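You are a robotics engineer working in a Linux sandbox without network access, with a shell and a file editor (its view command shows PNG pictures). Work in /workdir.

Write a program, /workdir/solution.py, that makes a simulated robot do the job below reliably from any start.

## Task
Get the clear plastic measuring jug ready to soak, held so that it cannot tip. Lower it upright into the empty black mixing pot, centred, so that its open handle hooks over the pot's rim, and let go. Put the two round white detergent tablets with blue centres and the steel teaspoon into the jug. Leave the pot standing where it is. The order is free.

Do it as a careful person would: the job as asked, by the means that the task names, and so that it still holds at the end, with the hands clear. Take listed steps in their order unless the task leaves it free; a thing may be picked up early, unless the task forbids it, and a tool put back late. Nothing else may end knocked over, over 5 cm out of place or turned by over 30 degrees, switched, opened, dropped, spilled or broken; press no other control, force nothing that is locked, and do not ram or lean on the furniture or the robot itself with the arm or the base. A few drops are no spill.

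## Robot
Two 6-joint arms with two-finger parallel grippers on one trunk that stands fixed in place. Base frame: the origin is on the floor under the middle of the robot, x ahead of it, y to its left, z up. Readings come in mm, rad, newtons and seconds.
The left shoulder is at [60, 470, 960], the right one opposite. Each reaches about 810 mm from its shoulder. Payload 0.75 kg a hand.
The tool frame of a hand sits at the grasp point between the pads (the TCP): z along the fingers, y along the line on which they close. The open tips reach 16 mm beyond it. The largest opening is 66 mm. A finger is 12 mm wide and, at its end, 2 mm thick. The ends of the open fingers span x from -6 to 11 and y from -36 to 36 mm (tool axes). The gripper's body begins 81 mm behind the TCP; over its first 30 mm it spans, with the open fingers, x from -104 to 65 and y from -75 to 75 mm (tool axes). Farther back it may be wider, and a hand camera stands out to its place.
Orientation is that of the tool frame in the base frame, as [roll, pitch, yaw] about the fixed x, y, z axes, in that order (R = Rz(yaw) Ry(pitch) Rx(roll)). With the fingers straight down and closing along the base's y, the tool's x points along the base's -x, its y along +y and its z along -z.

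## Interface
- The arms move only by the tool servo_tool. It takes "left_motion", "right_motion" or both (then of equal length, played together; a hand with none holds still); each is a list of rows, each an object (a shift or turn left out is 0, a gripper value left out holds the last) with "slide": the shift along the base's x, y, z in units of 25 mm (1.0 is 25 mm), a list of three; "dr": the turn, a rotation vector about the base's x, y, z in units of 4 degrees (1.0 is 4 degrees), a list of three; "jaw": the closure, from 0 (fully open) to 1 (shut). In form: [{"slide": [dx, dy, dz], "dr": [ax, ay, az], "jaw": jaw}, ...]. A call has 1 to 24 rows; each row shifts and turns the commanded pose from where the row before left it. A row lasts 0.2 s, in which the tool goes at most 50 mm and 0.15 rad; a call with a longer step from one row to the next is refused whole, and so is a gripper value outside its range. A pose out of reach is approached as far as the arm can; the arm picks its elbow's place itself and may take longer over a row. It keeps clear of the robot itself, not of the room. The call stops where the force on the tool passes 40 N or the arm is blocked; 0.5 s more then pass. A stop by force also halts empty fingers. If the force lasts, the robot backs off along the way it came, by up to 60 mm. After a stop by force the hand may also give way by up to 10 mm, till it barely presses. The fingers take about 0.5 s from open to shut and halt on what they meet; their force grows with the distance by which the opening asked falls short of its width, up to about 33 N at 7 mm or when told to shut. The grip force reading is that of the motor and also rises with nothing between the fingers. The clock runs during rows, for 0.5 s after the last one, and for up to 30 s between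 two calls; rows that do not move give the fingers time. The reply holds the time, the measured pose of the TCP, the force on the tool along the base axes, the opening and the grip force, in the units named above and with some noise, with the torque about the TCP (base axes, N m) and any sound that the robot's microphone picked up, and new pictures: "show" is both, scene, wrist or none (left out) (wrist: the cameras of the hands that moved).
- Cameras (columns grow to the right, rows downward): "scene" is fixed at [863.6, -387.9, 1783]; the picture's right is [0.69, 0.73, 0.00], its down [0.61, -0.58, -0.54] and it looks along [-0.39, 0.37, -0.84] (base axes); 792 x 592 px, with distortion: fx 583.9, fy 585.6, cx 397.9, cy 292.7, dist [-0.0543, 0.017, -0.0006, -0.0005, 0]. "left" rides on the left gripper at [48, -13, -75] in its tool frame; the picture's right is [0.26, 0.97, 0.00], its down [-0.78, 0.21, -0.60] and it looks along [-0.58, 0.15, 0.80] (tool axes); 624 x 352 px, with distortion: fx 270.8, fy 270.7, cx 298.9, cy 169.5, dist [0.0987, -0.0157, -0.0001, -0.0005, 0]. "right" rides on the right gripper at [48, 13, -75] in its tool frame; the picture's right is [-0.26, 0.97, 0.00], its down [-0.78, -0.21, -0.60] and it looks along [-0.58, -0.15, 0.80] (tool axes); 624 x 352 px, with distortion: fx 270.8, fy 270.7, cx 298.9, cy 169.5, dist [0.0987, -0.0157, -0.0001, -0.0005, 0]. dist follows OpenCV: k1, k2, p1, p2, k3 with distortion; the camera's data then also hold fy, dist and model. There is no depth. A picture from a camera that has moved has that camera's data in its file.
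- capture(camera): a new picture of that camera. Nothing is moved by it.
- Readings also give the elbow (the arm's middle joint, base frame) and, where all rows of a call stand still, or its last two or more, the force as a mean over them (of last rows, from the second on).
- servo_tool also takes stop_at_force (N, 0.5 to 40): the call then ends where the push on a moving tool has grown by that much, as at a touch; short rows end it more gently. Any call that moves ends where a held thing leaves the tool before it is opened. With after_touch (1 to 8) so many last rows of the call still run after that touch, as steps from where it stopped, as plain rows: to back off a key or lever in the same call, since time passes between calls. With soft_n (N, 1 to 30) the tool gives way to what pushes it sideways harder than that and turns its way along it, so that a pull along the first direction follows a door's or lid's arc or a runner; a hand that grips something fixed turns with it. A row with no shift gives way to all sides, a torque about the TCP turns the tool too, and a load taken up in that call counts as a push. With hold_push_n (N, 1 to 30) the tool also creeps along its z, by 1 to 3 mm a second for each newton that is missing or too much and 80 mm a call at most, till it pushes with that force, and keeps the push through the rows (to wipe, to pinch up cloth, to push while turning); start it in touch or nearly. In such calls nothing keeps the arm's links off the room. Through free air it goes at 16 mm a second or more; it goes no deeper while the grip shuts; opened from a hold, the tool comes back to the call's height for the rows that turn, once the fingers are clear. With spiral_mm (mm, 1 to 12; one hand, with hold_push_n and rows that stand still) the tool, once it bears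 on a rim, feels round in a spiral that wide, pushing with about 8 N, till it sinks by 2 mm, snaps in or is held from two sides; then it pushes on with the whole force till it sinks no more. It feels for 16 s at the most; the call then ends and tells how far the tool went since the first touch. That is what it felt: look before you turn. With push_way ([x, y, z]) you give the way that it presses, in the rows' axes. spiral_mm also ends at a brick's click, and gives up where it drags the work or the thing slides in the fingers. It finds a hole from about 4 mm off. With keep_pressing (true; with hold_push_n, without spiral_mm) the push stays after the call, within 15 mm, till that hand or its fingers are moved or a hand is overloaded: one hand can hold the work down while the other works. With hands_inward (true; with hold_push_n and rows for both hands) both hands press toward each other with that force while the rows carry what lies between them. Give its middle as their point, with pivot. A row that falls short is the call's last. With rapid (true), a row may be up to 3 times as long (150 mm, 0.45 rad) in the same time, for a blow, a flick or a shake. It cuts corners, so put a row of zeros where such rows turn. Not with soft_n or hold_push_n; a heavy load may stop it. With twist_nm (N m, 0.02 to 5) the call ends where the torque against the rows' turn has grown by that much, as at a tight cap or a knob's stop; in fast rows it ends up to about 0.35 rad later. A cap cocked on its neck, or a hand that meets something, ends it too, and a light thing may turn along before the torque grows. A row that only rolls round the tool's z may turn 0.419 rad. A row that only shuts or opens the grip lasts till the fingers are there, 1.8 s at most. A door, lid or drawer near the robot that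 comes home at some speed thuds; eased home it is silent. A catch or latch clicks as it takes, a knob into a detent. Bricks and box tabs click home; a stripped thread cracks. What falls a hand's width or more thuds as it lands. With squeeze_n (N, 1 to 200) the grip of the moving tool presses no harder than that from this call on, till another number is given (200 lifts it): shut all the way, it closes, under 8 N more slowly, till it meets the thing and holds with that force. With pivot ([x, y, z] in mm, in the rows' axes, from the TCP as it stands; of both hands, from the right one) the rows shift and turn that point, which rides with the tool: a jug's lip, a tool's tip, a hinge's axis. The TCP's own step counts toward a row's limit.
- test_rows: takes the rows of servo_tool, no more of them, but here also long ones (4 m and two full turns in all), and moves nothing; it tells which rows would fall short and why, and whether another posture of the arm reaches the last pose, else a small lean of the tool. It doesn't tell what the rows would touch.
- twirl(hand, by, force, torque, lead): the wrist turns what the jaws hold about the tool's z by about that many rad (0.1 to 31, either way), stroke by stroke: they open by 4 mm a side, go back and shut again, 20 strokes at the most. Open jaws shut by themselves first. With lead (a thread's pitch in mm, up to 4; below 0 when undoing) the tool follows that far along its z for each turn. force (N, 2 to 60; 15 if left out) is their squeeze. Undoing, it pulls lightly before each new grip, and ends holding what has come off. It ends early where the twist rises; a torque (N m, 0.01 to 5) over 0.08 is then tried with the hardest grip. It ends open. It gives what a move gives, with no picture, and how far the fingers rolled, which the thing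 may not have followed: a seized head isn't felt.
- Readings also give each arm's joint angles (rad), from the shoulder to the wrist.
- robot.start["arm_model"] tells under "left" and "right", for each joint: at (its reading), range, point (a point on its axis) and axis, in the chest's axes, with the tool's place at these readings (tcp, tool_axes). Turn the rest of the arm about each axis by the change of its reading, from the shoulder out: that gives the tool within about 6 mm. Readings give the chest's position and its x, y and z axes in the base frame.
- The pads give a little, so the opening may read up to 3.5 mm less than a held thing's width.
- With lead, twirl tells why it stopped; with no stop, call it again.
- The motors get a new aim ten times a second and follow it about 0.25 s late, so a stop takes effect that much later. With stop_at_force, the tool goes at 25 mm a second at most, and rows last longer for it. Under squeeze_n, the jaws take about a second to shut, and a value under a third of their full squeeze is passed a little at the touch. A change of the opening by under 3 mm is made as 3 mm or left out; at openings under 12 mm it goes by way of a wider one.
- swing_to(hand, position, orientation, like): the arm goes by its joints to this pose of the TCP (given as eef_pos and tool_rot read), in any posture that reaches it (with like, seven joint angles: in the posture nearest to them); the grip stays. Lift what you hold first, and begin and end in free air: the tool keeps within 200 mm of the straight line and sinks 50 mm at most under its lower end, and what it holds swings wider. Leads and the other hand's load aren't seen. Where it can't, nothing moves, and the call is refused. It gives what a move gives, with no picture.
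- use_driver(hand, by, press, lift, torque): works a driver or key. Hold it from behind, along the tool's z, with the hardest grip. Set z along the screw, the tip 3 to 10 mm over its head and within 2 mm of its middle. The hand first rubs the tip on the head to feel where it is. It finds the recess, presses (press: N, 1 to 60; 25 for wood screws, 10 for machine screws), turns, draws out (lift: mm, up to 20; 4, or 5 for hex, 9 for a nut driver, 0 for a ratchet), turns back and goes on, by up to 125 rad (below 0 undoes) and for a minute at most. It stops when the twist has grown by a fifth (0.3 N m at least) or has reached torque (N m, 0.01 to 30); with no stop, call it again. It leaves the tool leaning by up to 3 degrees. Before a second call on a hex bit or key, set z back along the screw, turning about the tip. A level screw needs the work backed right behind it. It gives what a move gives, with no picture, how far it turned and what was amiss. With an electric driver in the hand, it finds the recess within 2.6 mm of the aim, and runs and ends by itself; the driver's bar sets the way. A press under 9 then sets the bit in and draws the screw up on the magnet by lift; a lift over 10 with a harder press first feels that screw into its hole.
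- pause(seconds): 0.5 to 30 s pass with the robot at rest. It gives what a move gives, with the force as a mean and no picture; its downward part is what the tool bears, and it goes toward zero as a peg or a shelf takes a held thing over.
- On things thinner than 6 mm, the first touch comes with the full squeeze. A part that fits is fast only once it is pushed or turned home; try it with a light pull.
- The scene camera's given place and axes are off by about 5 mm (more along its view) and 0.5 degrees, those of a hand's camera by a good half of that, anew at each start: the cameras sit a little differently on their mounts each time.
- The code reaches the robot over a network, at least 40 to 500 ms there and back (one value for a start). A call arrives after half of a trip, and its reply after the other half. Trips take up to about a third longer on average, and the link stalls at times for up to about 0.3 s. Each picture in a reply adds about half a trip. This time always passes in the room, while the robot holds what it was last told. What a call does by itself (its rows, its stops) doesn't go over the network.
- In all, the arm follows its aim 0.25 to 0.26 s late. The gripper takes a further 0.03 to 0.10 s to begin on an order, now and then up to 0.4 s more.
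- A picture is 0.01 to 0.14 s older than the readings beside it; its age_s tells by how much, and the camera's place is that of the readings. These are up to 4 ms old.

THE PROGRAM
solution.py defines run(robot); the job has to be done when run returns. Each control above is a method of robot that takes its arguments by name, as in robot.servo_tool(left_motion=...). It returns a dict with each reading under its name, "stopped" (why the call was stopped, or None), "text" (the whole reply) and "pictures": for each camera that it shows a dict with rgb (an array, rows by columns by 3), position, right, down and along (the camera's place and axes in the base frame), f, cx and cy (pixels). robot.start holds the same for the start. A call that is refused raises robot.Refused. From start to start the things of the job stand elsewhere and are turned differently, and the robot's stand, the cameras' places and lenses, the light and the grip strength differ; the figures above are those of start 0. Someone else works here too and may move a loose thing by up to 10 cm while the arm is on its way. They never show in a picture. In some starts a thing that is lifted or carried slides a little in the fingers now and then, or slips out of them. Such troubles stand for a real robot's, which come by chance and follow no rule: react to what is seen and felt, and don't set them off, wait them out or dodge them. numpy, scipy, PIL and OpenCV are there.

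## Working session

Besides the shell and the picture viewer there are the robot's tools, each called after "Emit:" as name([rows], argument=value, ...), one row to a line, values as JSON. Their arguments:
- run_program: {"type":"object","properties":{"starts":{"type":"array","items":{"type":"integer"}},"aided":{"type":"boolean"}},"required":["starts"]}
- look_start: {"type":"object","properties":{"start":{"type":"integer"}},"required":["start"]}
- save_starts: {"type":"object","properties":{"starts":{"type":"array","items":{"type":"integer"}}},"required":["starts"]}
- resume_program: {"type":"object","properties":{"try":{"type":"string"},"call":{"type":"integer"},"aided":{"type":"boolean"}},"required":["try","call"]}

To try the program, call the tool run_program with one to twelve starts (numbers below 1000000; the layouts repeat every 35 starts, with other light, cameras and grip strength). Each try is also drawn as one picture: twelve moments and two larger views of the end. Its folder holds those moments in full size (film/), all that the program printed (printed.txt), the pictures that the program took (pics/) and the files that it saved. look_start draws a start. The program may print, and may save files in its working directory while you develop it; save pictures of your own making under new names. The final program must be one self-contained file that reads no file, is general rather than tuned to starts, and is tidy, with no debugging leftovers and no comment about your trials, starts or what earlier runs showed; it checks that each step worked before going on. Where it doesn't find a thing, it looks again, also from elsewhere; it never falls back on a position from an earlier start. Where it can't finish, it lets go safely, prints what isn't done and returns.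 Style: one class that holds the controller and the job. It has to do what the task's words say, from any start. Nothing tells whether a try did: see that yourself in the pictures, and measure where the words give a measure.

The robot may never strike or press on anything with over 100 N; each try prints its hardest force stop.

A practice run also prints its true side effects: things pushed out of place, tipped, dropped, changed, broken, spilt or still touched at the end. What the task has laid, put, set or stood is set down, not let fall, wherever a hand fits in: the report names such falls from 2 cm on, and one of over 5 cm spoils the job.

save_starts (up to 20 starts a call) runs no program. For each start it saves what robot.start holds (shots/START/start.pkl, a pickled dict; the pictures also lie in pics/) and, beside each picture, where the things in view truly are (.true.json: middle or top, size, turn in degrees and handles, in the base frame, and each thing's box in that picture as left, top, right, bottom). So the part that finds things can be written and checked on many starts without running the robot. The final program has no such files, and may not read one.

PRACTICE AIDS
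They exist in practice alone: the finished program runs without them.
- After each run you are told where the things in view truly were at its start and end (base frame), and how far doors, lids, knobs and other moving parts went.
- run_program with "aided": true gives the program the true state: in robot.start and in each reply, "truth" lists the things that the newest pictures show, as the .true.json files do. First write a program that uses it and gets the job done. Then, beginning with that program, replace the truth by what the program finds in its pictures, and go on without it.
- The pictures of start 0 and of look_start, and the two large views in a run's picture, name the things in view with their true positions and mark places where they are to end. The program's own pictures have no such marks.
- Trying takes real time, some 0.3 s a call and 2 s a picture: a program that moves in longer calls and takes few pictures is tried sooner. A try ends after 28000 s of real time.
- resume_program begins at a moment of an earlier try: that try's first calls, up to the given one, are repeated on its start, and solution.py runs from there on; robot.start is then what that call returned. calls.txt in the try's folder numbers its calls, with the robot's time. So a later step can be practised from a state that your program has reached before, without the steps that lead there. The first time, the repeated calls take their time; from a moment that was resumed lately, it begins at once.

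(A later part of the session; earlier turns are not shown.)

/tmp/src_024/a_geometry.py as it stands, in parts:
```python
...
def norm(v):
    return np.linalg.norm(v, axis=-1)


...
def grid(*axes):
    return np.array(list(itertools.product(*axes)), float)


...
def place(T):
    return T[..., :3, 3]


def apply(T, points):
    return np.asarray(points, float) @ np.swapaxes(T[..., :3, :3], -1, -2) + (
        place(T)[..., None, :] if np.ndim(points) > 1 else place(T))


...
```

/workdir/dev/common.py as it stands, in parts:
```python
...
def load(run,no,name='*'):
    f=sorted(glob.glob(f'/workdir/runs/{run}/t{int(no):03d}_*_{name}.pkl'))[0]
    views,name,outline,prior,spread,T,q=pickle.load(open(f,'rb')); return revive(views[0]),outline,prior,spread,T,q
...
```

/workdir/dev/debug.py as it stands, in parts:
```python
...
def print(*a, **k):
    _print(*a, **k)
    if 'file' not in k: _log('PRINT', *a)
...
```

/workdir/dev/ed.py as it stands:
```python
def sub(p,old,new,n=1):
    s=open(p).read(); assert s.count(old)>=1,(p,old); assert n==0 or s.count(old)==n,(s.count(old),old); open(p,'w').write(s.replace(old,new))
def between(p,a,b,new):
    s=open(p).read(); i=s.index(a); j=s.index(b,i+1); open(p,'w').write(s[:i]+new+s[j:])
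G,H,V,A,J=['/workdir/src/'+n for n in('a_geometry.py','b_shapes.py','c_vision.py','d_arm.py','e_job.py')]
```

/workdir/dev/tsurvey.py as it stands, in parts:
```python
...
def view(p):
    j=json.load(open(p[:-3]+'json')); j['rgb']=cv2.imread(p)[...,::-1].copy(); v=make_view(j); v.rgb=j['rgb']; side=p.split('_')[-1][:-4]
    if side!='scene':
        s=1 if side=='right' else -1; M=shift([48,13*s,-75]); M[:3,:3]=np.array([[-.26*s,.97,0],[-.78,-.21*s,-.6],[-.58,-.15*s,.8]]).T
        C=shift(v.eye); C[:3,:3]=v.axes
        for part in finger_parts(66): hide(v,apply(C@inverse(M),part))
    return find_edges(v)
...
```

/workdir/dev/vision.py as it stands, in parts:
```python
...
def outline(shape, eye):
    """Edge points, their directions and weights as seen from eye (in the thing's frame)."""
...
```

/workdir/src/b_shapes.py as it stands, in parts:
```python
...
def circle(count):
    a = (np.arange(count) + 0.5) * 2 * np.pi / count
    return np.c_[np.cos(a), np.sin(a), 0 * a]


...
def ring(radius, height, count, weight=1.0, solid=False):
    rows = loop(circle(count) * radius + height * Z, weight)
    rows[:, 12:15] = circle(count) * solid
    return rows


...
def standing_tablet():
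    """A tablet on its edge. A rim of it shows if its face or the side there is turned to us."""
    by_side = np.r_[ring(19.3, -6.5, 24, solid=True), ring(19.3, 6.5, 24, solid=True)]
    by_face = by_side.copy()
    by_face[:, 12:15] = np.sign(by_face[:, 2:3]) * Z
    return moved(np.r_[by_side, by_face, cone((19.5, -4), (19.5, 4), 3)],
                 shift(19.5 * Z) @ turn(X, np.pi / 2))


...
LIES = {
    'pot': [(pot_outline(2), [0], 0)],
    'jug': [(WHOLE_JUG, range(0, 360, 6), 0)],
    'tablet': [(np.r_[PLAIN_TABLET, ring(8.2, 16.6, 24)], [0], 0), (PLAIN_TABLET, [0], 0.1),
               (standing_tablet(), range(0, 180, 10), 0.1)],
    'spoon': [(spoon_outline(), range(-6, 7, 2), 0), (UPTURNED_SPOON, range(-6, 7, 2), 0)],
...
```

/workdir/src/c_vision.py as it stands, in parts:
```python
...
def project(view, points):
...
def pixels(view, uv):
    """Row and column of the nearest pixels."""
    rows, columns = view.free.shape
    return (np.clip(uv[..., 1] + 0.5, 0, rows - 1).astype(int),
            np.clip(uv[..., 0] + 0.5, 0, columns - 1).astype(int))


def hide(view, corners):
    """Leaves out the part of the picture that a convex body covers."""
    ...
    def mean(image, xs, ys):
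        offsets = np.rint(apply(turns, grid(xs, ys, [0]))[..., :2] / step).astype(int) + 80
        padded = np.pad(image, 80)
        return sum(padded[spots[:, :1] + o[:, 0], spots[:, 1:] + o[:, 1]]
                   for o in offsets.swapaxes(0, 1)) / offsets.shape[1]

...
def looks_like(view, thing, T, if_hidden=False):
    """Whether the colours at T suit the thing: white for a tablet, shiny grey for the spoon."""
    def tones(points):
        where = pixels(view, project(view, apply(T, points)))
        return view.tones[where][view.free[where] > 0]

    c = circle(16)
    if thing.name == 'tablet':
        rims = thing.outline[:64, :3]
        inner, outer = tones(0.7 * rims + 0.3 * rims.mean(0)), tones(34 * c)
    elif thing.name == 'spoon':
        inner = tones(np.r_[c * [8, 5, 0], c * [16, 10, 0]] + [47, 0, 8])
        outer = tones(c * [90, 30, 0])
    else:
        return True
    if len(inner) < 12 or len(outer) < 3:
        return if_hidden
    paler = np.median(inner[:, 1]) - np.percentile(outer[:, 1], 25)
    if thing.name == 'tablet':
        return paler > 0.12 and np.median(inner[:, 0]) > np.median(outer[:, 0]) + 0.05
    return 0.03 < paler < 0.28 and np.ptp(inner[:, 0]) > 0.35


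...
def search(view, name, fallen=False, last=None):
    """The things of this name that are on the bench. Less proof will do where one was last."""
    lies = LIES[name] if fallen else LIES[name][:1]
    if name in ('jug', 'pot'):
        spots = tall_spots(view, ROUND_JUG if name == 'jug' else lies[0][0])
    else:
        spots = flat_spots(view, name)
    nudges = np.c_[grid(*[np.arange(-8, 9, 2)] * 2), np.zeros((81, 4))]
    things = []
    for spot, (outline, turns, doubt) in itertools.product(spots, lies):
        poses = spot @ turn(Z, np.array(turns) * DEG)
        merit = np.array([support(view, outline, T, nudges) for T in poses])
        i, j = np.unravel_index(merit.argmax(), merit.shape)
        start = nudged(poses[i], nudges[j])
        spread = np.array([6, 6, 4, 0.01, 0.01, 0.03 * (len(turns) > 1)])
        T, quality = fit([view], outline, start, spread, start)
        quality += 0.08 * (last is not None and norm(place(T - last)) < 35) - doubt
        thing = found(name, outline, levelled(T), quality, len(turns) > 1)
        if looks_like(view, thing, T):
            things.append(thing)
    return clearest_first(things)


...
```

View /tmp/o.png

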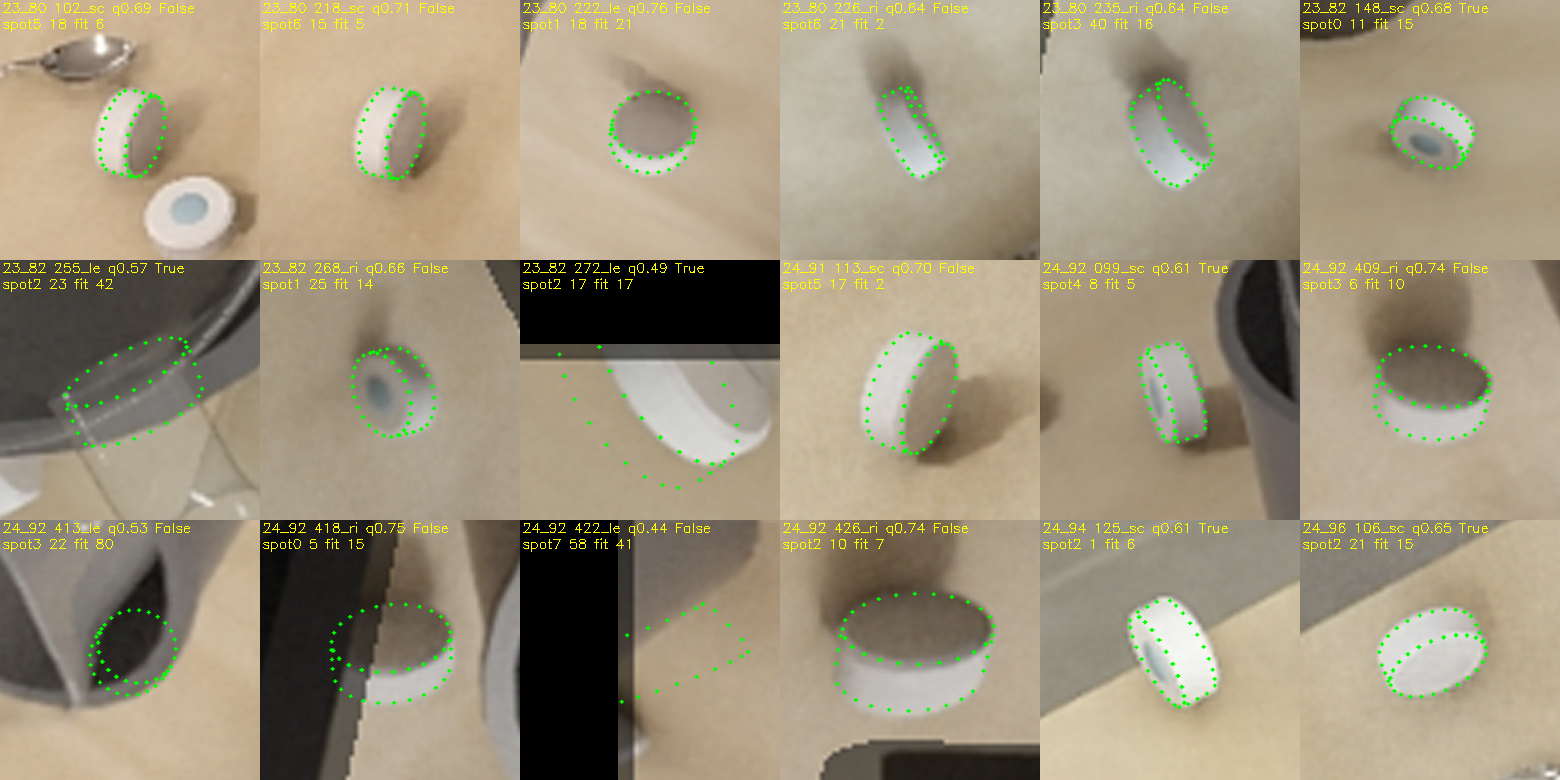

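```bash
cd /workdir && python3 - <<'EOF'
import sys; sys.path.insert(0,'dev')
from ed import *
sub(H,"ring(19.3, -6.5, 24, solid=True), ring(19.3, 6.5, 24, solid=True)","ring(19.5, -7.2, 32, solid=True), ring(19.5, 7.2, 32, solid=True)")
sub(H,"(standing_tablet(), range(0, 180, 10), 0.1)","(standing_tablet(), range(0, 180, 10), 0.03)")
sub(V,'''        inner, outer = tones(0.7 * rims + 0.3 * rims.mean(0)), tones(34 * c)
''','''        top = rims[rims[:, 2] > rims[:, 2].max() - 5]
        inner = tones(np.concatenate([top + share * (top.mean(0) - top) for share in (0.23, 0.38)]))
        outer = tones(34 * c)
''')
sub(V,"nudges = np.c_[grid(*[np.arange(-8, 9, 2)] * 2), np.zeros((81, 4))]\n    things = []","""shifts = np.arange(-16, 17, 2) if fallen else np.arange(-8, 9, 2)
    nudges = grid(shifts, shifts, *[[0]] * 4)
    things = []""")
EOF
(OMP_NUM_THREADS=1 python3 dev/tsurvey.py tablet all 0 > /tmp/f0.txt 2>&1 &  OMP_NUM_THREADS=1 python3 dev/tsurvey.py tablet all 1 > /tmp/f1.txt 2>&1; wait); cat /tmp/f0.txt /tmp/f1.txt | sort > /tmp/f2.txt; wc -l /tmp/f2.txt; grep ' s2 ' /tmp/f2.txt | grep -v hidden | sed 's/np.float64//g' | cut -c1-130; echo; grep -v ' s2 ' /tmp/f2.txt | grep -E 'WRONG|FALSE' | sed 's/np.float64//g' | awk '/WRONG|\(0\.[6-9]/' | cut -c1-150
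```

```text
394 /tmp/f2.txt
23_80 102_sc  | s0 0.79 0.69 0.00 | s2 0.00 0.52 0.67
23_80 123_sc  | s0 0.76 0.65 0.00 | s2 0.00 0.65 0.00 WRONG
23_80 136_sc  | s0 0.76 0.65 0.00 | s2 0.76 0.65 0.69 WRONG
23_80 195_sc  | s0 0.76 0.65 0.00 | s2 0.00 0.65 0.70
23_80 218_sc  | s1 0.49 0.64 0.47 | s2 0.00 0.00 0.69
23_80 222_le  | s1 0.00 0.00 0.00 MISS | s2 0.00 0.00 0.72
23_80 226_ri  | s1 0.50 0.65 0.00 | s2 0.00 0.00 0.61
23_80 231_le  | s1 0.00 0.00 0.00 MISS | s2 0.00 0.00 0.64
23_80 235_ri  | s1 0.50 0.65 0.00 | s2 0.00 0.00 0.00 MISS
23_82 148_sc  | s2 0.58 0.63 0.63 WRONG FALSE [((0.7), 2, [568, -215]), ((0.69), 2, [553, -270])]
23_82 211_sc  | s2 0.58 0.63 0.63 FALSE [((0.7), 2, [568, -215]), ((0.6), 2, [612, -328])]
23_82 255_le  | s2 0.00 0.00 0.00 MISS
23_82 268_ri  | s2 0.00 0.00 0.53 MISS FALSE [((0.55), 2, [590, -146])]
23_82 272_le  | s2 0.45 0.63 0.66
24_91 113_sc  | s2 0.00 0.00 0.69 | s0 0.00 0.00 0.00 MISS
24_92 099_sc  | s0 0.78 0.67 0.62 | s2 0.00 0.00 0.59 MISS
24_92 127_sc  | s0 0.72 0.60 0.00 | s2 0.00 0.00 0.00 MISS
24_92 150_sc  | s0 0.70 0.58 0.00 | s2 0.00 0.00 0.00 MISS
24_92 230_sc  | s2 0.00 0.00 0.00 MISS
24_92 262_sc  | s2 0.00 0.00 0.00 MISS
24_92 301_sc  | s2 0.00 0.00 0.00 MISS
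24_92 349_sc  | s2 0.00 0.00 0.00 MISS
24_92 401_sc  | s2 0.00 0.00 0.00 MISS
24_92 409_ri  | s2 0.00 0.00 0.71
24_92 413_le  | s2 0.00 0.00 0.00 MISS
24_92 418_ri  | s2 0.00 0.50 0.72
24_92 422_le  | s2 0.00 0.00 0.00 MISS
24_92 426_ri  | s2 0.00 0.00 0.72
24_94 125_sc  | s0 0.81 0.70 0.00 | s2 0.00 0.00 0.58 MISS
24_96 106_sc  | s0 0.79 0.68 0.00 | s2 0.49 0.62 0.61 WRONG
24_96 145_sc  | s0 0.78 0.66 0.44 | s2 0.50 0.62 0.61 WRONG

19_53 002_sc  | s0 0.76 0.66 0.00 | s0 0.73 0.65 0.00 FALSE [((0.62), 2, [734, -69])]
19_53 189_sc  FALSE [((0.62), 2, [734, -69])]
21_73 002_sc  | s0 0.80 0.69 0.58 | s0 0.78 0.67 0.60 FALSE [((0.61), 2, [815, 13])]
21_73 168_sc  FALSE [((0.61), 2, [815, 13])]
21_73 225_sc  FALSE [((0.61), 2, [815, 13])]
21_76 069_le  | s0 0.00 0.00 0.00 MISS | s0 0.00 0.00 0.00 hidden FALSE [((0.69), 0, [626, -48]), ((0.64), 1, [625, -48])]
21_76 079_le  | s0 0.70 0.64 0.60 | s0 0.75 0.68 0.00 FALSE [((0.62), 2, [495, 29]), ((0.55), 2, [425, 109])]
21_76 098_le  | s0 0.00 0.00 0.00 MISS | s0 0.00 0.00 0.00 hidden FALSE [((0.68), 0, [626, -48]), ((0.64), 1, [625, -47])]
23_81 314_ri  | s1 0.00 0.00 0.00 hidden FALSE [((0.69), 2, [335, 260])]
23_81 382_le  FALSE [((0.6), 2, [247, 43])]
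23_82 002_sc  | s0 0.80 0.69 0.56 | s0 0.80 0.70 0.58 FALSE [((0.7), 2, [568, -215]), ((0.6), 2, [612, -328])]
23_82 091_sc  | s0 0.80 0.69 0.56 | s0 0.80 0.70 0.60 FALSE [((0.69), 2, [553, -270]), ((0.64), 2, [580, -228])]
23_82 123_sc  | s0 0.80 0.69 0.56 FALSE [((0.69), 2, [553, -270]), ((0.64), 2, [580, -228])]
23_83 293_le  FALSE [((0.62), 2, [652, 452]), ((0.54), 2, [814, -71])]
23_84 086_sc  FALSE [((0.81), 0, [622, -89]), ((0.71), 1, [622, -89])]
23_84 212_le  FALSE [((0.62), 2, [481, -112])]
23_84 225_ri  FALSE [((0.66), 2, [553, -405])]
23_85 203_ri  FALSE [((0.61), 2, [555, -419])]
23_86 001_sc  | s0 0.70 0.62 0.00 | s0 0.74 0.67 0.00 FALSE [((0.6), 2, [493, -322])]
23_86 099_sc  | s0 0.71 0.63 0.00 FALSE [((0.6), 2, [493, -323])]
23_86 210_ri  | s1 0.53 0.71 0.00 FALSE [((0.68), 2, [508, -384])]
23_86 215_le  | s1 0.00 0.00 0.00 MISS FALSE [((0.6), 2, [438, -23])]
23_86 281_sc  | s1 0.00 0.00 0.00 MISS FALSE [((0.6), 2, [493, -322])]
23_86 289_ri  | s1 0.53 0.70 0.00 FALSE [((0.66), 2, [507, -384])]
23_86 441_ri  FALSE [((0.65), 2, [513, -390])]
23_86 458_ri  FALSE [((0.61), 2, [559, -428])]
24_88 002_sc  | s0 0.83 0.73 0.00 | s0 0.83 0.74 0.00 FALSE [((0.62), 2, [810, -107]), ((0.57), 2, [708, 13])]
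24_88 103_sc  | s0 0.83 0.73 0.00 | s0 0.83 0.73 0.00 FALSE [((0.61), 2, [820, -117])]
24_88 127_sc  | s0 0.83 0.73 0.00 | s0 0.82 0.72 0.00 FALSE [((0.62), 2, [810, -107])]
24_88 150_sc  | s0 0.83 0.73 0.00 | s0 0.82 0.73 0.44 FALSE [((0.62), 2, [810, -107]), ((0.56), 2, [708, 13])]
24_88 243_sc  FALSE [((0.62), 2, [810, -107]), ((0.56), 2, [708, 13])]
24_88 279_sc  FALSE [((0.62), 2, [810, -107]), ((0.56), 2, [708, 13])]
24_88 315_sc  FALSE [((0.62), 2, [810, -107])]
24_89 252_ri  FALSE [((0.62), 2, [522, -369])]
24_89 270_ri  FALSE [((0.6), 2, [546, -387])]
24_90 026_le  | s0 0.00 0.00 0.00 MISS | s0 0.00 0.00 0.00 hidden FALSE [((0.66), 0, [643, -46]), ((0.61), 1, [642, -45])]
24_90 036_le  | s0 0.00 0.00 0.00 MISS | s0 0.00 0.00 0.00 MISS FALSE [((0.69), 0, [640, -46]), ((0.62), 1, [640, -45])]
24_90 051_ri  | s0 0.80 0.71 0.00 hidden | s0 0.81 0.72 0.00 hidden FALSE [((0.61), 2, [554, -414]), ((0.61), 2, [554, -414])]
24_91 171_sc  FALSE [((0.68), 1, [535, -143])]
24_91 285_ri  | s0 0.00 0.00 0.00 hidden FALSE [((0.71), 2, [561, -419])]
24_91 349_ri  FALSE [((0.7), 2, [561, -419])]
24_93 301_ri  FALSE [((0.63), 2, [561, -417])]
24_94 155_sc  FALSE [((0.69), 1, [596, -113]), ((0.58), 2, [457, -150])]
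24_94 257_ri  FALSE [((0.64), 2, [566, -407])]
24_95 235_ri  FALSE [((0.64), 2, [556, -410])]
24_95 305_ri  FALSE [((0.64), 2, [556, -410])]
24_95 594_ri  FALSE [((0.64), 2, [556, -410])]
24_98 180_ri  | s0 0.00 0.00 0.00 MISS | s0 0.83 0.73 0.00 FALSE [((0.69), 0, [658, -71]), ((0.65), 1, [657, -73])]
24_98 189_ri  | s0 0.00 0.00 0.00 MISS | s0 0.00 0.00 0.00 MISS FALSE [((0.72), 0, [659, -66]), ((0.66), 1, [657, -67])]
24_98 198_ri  | s0 0.00 0.00 0.00 hidden | s0 0.00 0.00 0.00 hidden FALSE [((0.69), 2, [553, -422])]
24_98 240_ri  | s0 0.00 0.00 0.00 MISS FALSE [((0.71), 2, [352, 263]), ((0.69), 0, [659, -71])]
24_98 249_ri  | s0 0.00 0.00 0.00 MISS FALSE [((0.72), 0, [659, -66]), ((0.66), 1, [658, -67])]
24_98 258_ri  | s0 0.00 0.00 0.00 hidden FALSE [((0.7), 0, [815, -244]), ((0.68), 2, [553, -422])]
25_11 002_sc  | s0 0.73 0.70 0.69 | s0 0.68 0.67 0.00 FALSE [((0.68), 2, [833, 157])]
```

```bash
cd /workdir && cat > /tmp/ts2.py <<'EOF'
import sys; part=int(sys.argv[1]); sys.argv=['x','tablet']
exec(open('/workdir/dev/tsurvey.py').read().split("if __name__")[0])
LIES['tablet']=LIES['tablet'][2:]; R=[]
looks_like=lambda *a,**k: True
for k,(p,t) in enumerate(D):
    if k%2!=part: continue
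    v=view(p); cs=[c for n,c,y,tl in t if n=='tablet' and c[2]>860 and c[2]<884]
    for n,c,y,tl in t:
        if n=='pot' and 'scene' in p: hide(v,c*[1,1,0]+860*Z+np.r_[60*circle(12),77*circle(12)+135*Z])
    for th in search(v,'tablet',True):
        if th.quality<0.55: continue
        T=th.pose; near=[c for c in cs if norm(place(T)[:2]-c[:2])<(25 if 'scene' in p else 45)]
        lab='true' if any(c[2]>875 for c in near) else 'flat' if near else 'false'
        def tones(points):
            w=pixels(v,project(v,apply(T,points))); return v.tones[w][v.free[w]>0]
        rims=th.outline[:64,:3]; top=rims[rims[:,2]>rims[:,2].max()-5]
        inner=tones(np.concatenate([top+s*(top.mean(0)-top) for s in(.23,.38)])); outer=tones(34*circle(16))
        if len(inner)<12 or len(outer)<3: continue
        R.append((lab,p.split('/')[-3][1:3]+'_'+p.split('/')[-3][9:]+' '+p.split('/')[-1][:6],place(T)[:2].astype(int).tolist(),th.quality,*(np.median(inner[:,1])-np.percentile(outer[:,1],[25,50,70])),np.median(inner[:,0])-np.median(outer[:,0]),np.ptp(np.percentile(inner[:,0],[10,90]))))
pickle.dump(R,open(f'/tmp/R{part}.pkl','wb'))
EOF
(OMP_NUM_THREADS=1 python3 /tmp/ts2.py 0 & OMP_NUM_THREADS=1 python3 /tmp/ts2.py 1; wait); python3 - <<'EOF'
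import pickle
R=pickle.load(open('/tmp/R0.pkl','rb'))+pickle.load(open('/tmp/R1.pkl','rb')); seen=set()
for r in sorted(R,key=lambda r:(r[0],r[1],-r[3])):
    key=(r[0],r[1][:5],r[1][-2:],r[2][0]//20,r[2][1]//20)
    if key in seen: continue
    seen.add(key)
    if r[0]=='true' or (r[0]=='false' and r[3]>0.58 and r[5]>0.08 and r[7]>0): print(r[0],r[1],r[2],' '.join(f'{x:.2f}' for x in r[3:]))
EOF
```

```text
false 21_76 074_ri [522, -386] 0.58 0.40 0.24 0.22 0.03 0.60
false 23_80 226_ri [332, 244] 0.71 0.44 0.28 0.09 0.01 0.42
false 23_80 244_ri [568, -416] 0.60 0.39 0.21 0.18 0.21 0.11
false 23_81 314_ri [335, 260] 0.69 0.34 0.17 0.04 0.05 0.44
false 23_81 382_le [247, 43] 0.60 0.25 0.17 0.16 0.06 0.02
false 23_82 002_sc [568, -215] 0.70 0.32 0.30 0.29 0.22 0.08
false 23_82 002_sc [567, -283] 0.67 0.28 0.26 0.23 0.03 0.14
false 23_82 002_sc [692, -226] 0.66 0.37 0.24 0.23 0.03 0.12
false 23_82 002_sc [612, -328] 0.60 0.28 0.23 0.20 0.07 0.16
false 23_82 091_sc [553, -270] 0.69 0.27 0.26 0.24 0.07 0.07
false 23_82 091_sc [580, -228] 0.64 0.31 0.30 0.28 0.17 0.13
false 23_82 263_le [532, -178] 0.62 0.16 0.12 0.08 0.22 0.15
false 23_84 225_ri [553, -405] 0.66 0.52 0.29 0.18 0.20 0.12
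false 23_85 203_ri [555, -419] 0.61 0.50 0.21 0.14 0.21 0.12
false 23_86 001_sc [493, -322] 0.60 0.23 0.10 0.08 0.35 0.63
false 23_86 125_sc [489, -316] 0.64 0.20 0.13 0.09 0.02 0.78
false 23_86 210_ri [508, -384] 0.68 0.28 0.23 0.21 0.12 0.09
false 23_86 228_ri [561, -431] 0.61 0.35 0.21 0.14 0.02 0.07
false 23_86 458_ri [559, -428] 0.61 0.41 0.24 0.15 0.13 0.07
false 23_87 307_ri [567, -401] 0.59 0.43 0.22 0.17 0.31 0.15
false 24_89 252_ri [522, -369] 0.62 0.37 0.23 0.20 0.06 0.56
false 24_89 270_ri [546, -387] 0.60 0.40 0.29 0.19 0.16 0.11
false 24_90 051_ri [554, -414] 0.61 0.52 0.27 0.16 0.23 0.15
false 24_91 285_ri [561, -419] 0.71 0.39 0.21 0.18 0.13 0.10
false 24_91 349_ri [604, -456] 0.62 0.33 0.17 0.12 0.01 0.07
false 24_93 301_ri [561, -417] 0.63 0.43 0.19 0.17 0.32 0.09
false 24_94 155_sc [457, -150] 0.58 0.28 0.25 0.22 0.25 0.09
false 24_94 257_ri [566, -407] 0.64 0.37 0.26 0.18 0.28 0.13
false 24_95 235_ri [556, -410] 0.64 0.56 0.29 0.18 0.17 0.10
false 24_97 222_ri [592, -410] 0.58 0.45 0.37 0.19 0.04 0.15
false 24_98 198_ri [553, -422] 0.69 0.51 0.28 0.18 0.38 0.09
false 24_98 240_ri [352, 263] 0.71 0.49 0.38 0.26 0.11 0.47
false 24_98 258_ri [801, -247] 0.64 0.12 0.11 0.10 0.11 0.15
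false 24_99 147_sc [537, -48] 0.58 0.29 0.28 0.27 0.14 0.22
false 25_1 002_sc [462, 467] 0.64 0.20 0.18 0.14 0.01 0.23
false 25_8 004_sc [834, -360] 0.74 0.24 0.23 0.22 0.04 0.32
true 23_80 102_sc [653, -148] 0.67 0.26 0.22 0.14 0.17 0.19
true 23_80 136_sc [675, -118] 0.69 0.26 0.23 0.05 0.20 0.12
true 23_80 218_sc [695, -94] 0.69 0.30 0.28 0.25 0.28 0.13
true 23_80 222_le [689, -73] 0.72 0.25 0.23 0.20 0.23 0.38
true 23_80 226_ri [693, -90] 0.61 0.23 0.19 0.17 0.23 0.14
true 23_82 148_sc [498, 141] 0.63 0.27 0.27 0.25 0.25 0.19
true 23_82 272_le [500, 151] 0.66 0.27 0.19 0.03 0.21 0.14
true 24_91 113_sc [569, -73] 0.69 0.28 0.24 0.22 0.18 0.15
true 24_92 099_sc [567, -145] 0.59 0.28 0.26 0.25 0.22 0.07
true 24_92 150_sc [542, -116] 0.60 0.07 0.06 0.05 -0.04 0.12
true 24_92 409_ri [546, -130] 0.71 0.22 0.18 0.17 0.16 0.32
true 24_94 125_sc [457, -150] 0.58 0.28 0.25 0.23 0.27 0.09
true 24_96 106_sc [487, -227] 0.61 0.29 0.25 0.24 0.23 0.07
```

```bash
cd /workdir && wc -l src/*.py && cat dev/build.sh && cat src/a_geometry.py src/b_shapes.py
```

```text
   83 src/a_geometry.py
  124 src/b_shapes.py
  278 src/c_vision.py
  154 src/d_arm.py
  798 src/e_job.py
 1437 total
#!/bin/sh
cd /workdir; cat src/[a-e]_*.py > solution.py; [ "$1" = final ] || cat dev/debug.py >> solution.py; python3 -c "import ast;ast.parse(open('solution.py').read())"
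"""Stands the measuring jug in the mixing pot, then puts the tablets and the teaspoon into it.

Things are found by laying outlines of their shapes over the edges in the pictures. The scene
camera tells roughly where they are; every grasp and release is then steered by a hand's camera,
so that errors in the arm's readings cancel. Lengths are in mm, angles in rad, poses 4 x 4.
"""
import itertools
from types import SimpleNamespace

import cv2
import numpy as np
from scipy.spatial.transform import Rotation

X, Y, Z = np.eye(3)
DEG = np.pi / 180
BENCH = 860.0                                # nominal height of the bench top
WORKSPACE = ((250, 830), (-500, 500))        # x and y that the hands can serve


# ---------------------------------------------------------------- geometry

def norm(v):
    return np.linalg.norm(v, axis=-1)


def unit(v):
    return v / (norm(v)[..., None] + 1e-9)


def dot(a, b):
    return np.sum(a * b, axis=-1, keepdims=True)


def grid(*axes):
    return np.array(list(itertools.product(*axes)), float)


def heading(v):
    return np.arctan2(v[..., 1], v[..., 0])


def shift(p):
    p = np.asarray(p, float)
    T = np.tile(np.eye(4), p.shape[:-1] + (1, 1))
    T[..., :3, 3] = p
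    return T


def turn(axis, angle=1.0):
    v = np.asarray(angle, float)[..., None] * axis
    T = shift(0 * v)
    T[..., :3, :3] = Rotation.from_rotvec(v.reshape(-1, 3)).as_matrix().reshape(v.shape + (3,))
    return T


def place(T):
    return T[..., :3, 3]


def apply(T, points):
    return np.asarray(points, float) @ np.swapaxes(T[..., :3, :3], -1, -2) + (
        place(T)[..., None, :] if np.ndim(points) > 1 else place(T))


def nudged(T, d):
    """T shifted by d[:3] and turned about its own origin by d[3:], both in base axes."""
    return shift(place(T) + d[..., :3]) @ turn(d[..., 3:]) @ shift(-place(T)) @ T


def difference(A, B):
    """The nudge that takes B to A."""
    return np.r_[place(A) - place(B), Rotation.from_matrix(A[:3, :3] @ B[:3, :3].T).as_rotvec()]


def levelled(T):
    return shift(place(T)) @ turn(Z, heading(T[:3, 0]))


def lean(T):
    return np.arccos(np.clip(T[..., 2, 2], -1, 1))


inverse = np.linalg.inv


# ---------------------------------------------------------------- shapes
# An outline is a table of rows: point, direction, two half axes of the section round the point
# (zero for a sharp edge), the way that it faces (zero if seen from all sides) and a weight.

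def edge(points, weight=1.0):
    points = np.asarray(points, float)
    return np.c_[points, unit(np.gradient(points, axis=0)), np.zeros((len(points), 9)),
                 np.full(len(points), weight)]


def circle(count):
    a = (np.arange(count) + 0.5) * 2 * np.pi / count
    return np.c_[np.cos(a), np.sin(a), 0 * a]


def loop(points, weight=1.0):
    return edge(np.r_[points[-1:], points, points[:1]], weight)[1:-1]


def ring(radius, height, count, weight=1.0, solid=False):
    rows = loop(circle(count) * radius + height * Z, weight)
    rows[:, 12:15] = circle(count) * solid
    return rows


def tube(points, wide, thick):
    """Both flanks of a rod whose middle line lies in the x-z plane."""
    rows = edge(points)
    rows[:, 6:9] = np.reshape(wide, (-1, 1)) * Y
    rows[:, 9:12] = np.reshape(thick, (-1, 1)) * np.cross(rows[:, 3:6], Y)
    other = rows.copy()
    other[:, 3:6] *= -1
    return np.r_[rows, other]


def cone(low, high, count):
    """Flanks of a cone between two pairs of radius and height."""
    radius, height = np.linspace(low, high, count).T
    return tube(np.outer(height, Z), radius, radius)


def moved(outline, T):
    turned = (outline[:, :15].reshape(-1, 3) @ T[:3, :3].T).reshape(-1, 15)
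    return np.c_[turned[:, :3] + place(T), turned[:, 3:], outline[:, 15]]


def jug_rim(spout=11.8):
    """The jug stands on its origin, with the spout toward -x and the handle toward +x."""
    off = np.abs(heading(-circle(56)))[:, None]
    bulge = spout * np.clip(1 - (np.hypot(off, 0.08) - 0.08) / 0.66, 0, 1) ** 2.3
    return ring(58.9 + bulge, JUG_HEIGHT, 56)


def jug_wall(low):
    """The jug's outline from this height up to near its rim."""
    flanks = cone(*((49.9 + 0.067 * z, z) for z in (max(low, 8), 118)), 10)
    return flanks if low > 0 else np.r_[ring(48.6, 1, 32), flanks]


def pot_outline(density):
    return np.r_[ring(78.4, POT_HEIGHT, 20 * density), ring(71.2, POT_HEIGHT, 20 * density),
                 ring(60.6, 0, 18 * density, solid=True), cone((61.8, 10), (74.5, 115), 5 * density)]


def standing_tablet():
    """A tablet on its edge. A rim of it shows if its face or the side there is turned to us."""
    by_side = np.r_[ring(19.5, -7.2, 32, solid=True), ring(19.5, 7.2, 32, solid=True)]
    by_face = by_side.copy()
    by_face[:, 12:15] = np.sign(by_face[:, 2:3]) * Z
    return moved(np.r_[by_side, by_face, cone((19.5, -4), (19.5, 4), 3)],
                 shift(19.5 * Z) @ turn(X, np.pi / 2))


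def spoon_middle(x):
    """The middle line of the spoon, whose bowl lies toward +x."""
    z = np.interp(x, [-70, -52, -38, -15, 10, 24, 30], [4.3, 1.5, 2.6, 8, 11.8, 11, 8])
    return np.stack([x, 0 * x, z], -1)


def spoon_outline():
    c = circle(30)
    bowl = loop(np.c_[47.4 + 21.8 * c[:, 0], 14.5 * c[:, 1] * (1 - 0.09 * c[:, 0]), [8.2] * 30])
    x = np.linspace(-67, 19, 18)
    return np.r_[bowl[c[:, 0] > -0.98], edge([[-70, y, 4.3] for y in (-2, 0, 2)]),
                 tube(spoon_middle(x), np.interp(x, [-66, -45, -15, 10], [5, 4.4, 2.5, 1.4]), 1)]


def finger_outline(opening):
    along = np.linspace(0.06, 0.7, 10)[:, None]
    front, back = np.array([8, 0, 16.2]), np.array([-1.4, 0, 16.2])
    lines = [(front + 3.1 * Y) * (1 - along) + along * [19.7, 26, -40],
             back * (1 - along) + along * [-21.9, 5.7, -40],
             front + (back - front) * np.linspace(0.2, 0.8, 6)[:, None]]
    return np.concatenate([edge((line + opening / 2 * Y) * [1, side, 1])
                           for line in lines for side in (-1, 1)])


JUG_HEIGHT, POT_HEIGHT = 145.0, 135.0
HANDLE = np.array([[x, 0, 132] for x in (63, 68, 74, 79)]
                  + [[84, 0, 131], [90.5, 0, 127], [94.4, 0, 120]]
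                  + [[95, 0, z] for z in np.linspace(113, 37, 8)])
ROUND_JUG = np.r_[jug_rim(0), jug_wall(0)]
JUG_TOP = np.r_[jug_rim(), tube(HANDLE, 10.4, 4.8)]
WHOLE_JUG = np.r_[JUG_TOP, jug_wall(0)]
PLAIN_TABLET = np.r_[ring(19.4, 15, 32), ring(19, 2, 32, 0.6, solid=True),
                     cone((19.5, 5), (19.5, 11), 3)]
UPTURNED_SPOON = moved(spoon_outline(), shift(13.5 * Z) @ turn(Y, 4 * DEG) @ turn(X, np.pi))

# How each thing lies, at first and then after a fall: its outline, the turns in degrees at
# which to try that, and how much more proof is asked for it.
LIES = {
    'pot': [(pot_outline(2), [0], 0)],
    'jug': [(WHOLE_JUG, range(0, 360, 6), 0)],
    'tablet': [(np.r_[PLAIN_TABLET, ring(8.2, 16.6, 24)], [0], 0), (PLAIN_TABLET, [0], 0.1),
               (standing_tablet(), range(0, 180, 10), 0.03)],
    'spoon': [(spoon_outline(), range(-6, 7, 2), 0), (UPTURNED_SPOON, range(-6, 7, 2), 0)],
}


def jug_outside(height):
    """What shows of the jug's outline when its base is at this height in the pot."""
    return np.r_[JUG_TOP, jug_wall(min(POT_HEIGHT - height - 16 * (height < 120), 100))]
```

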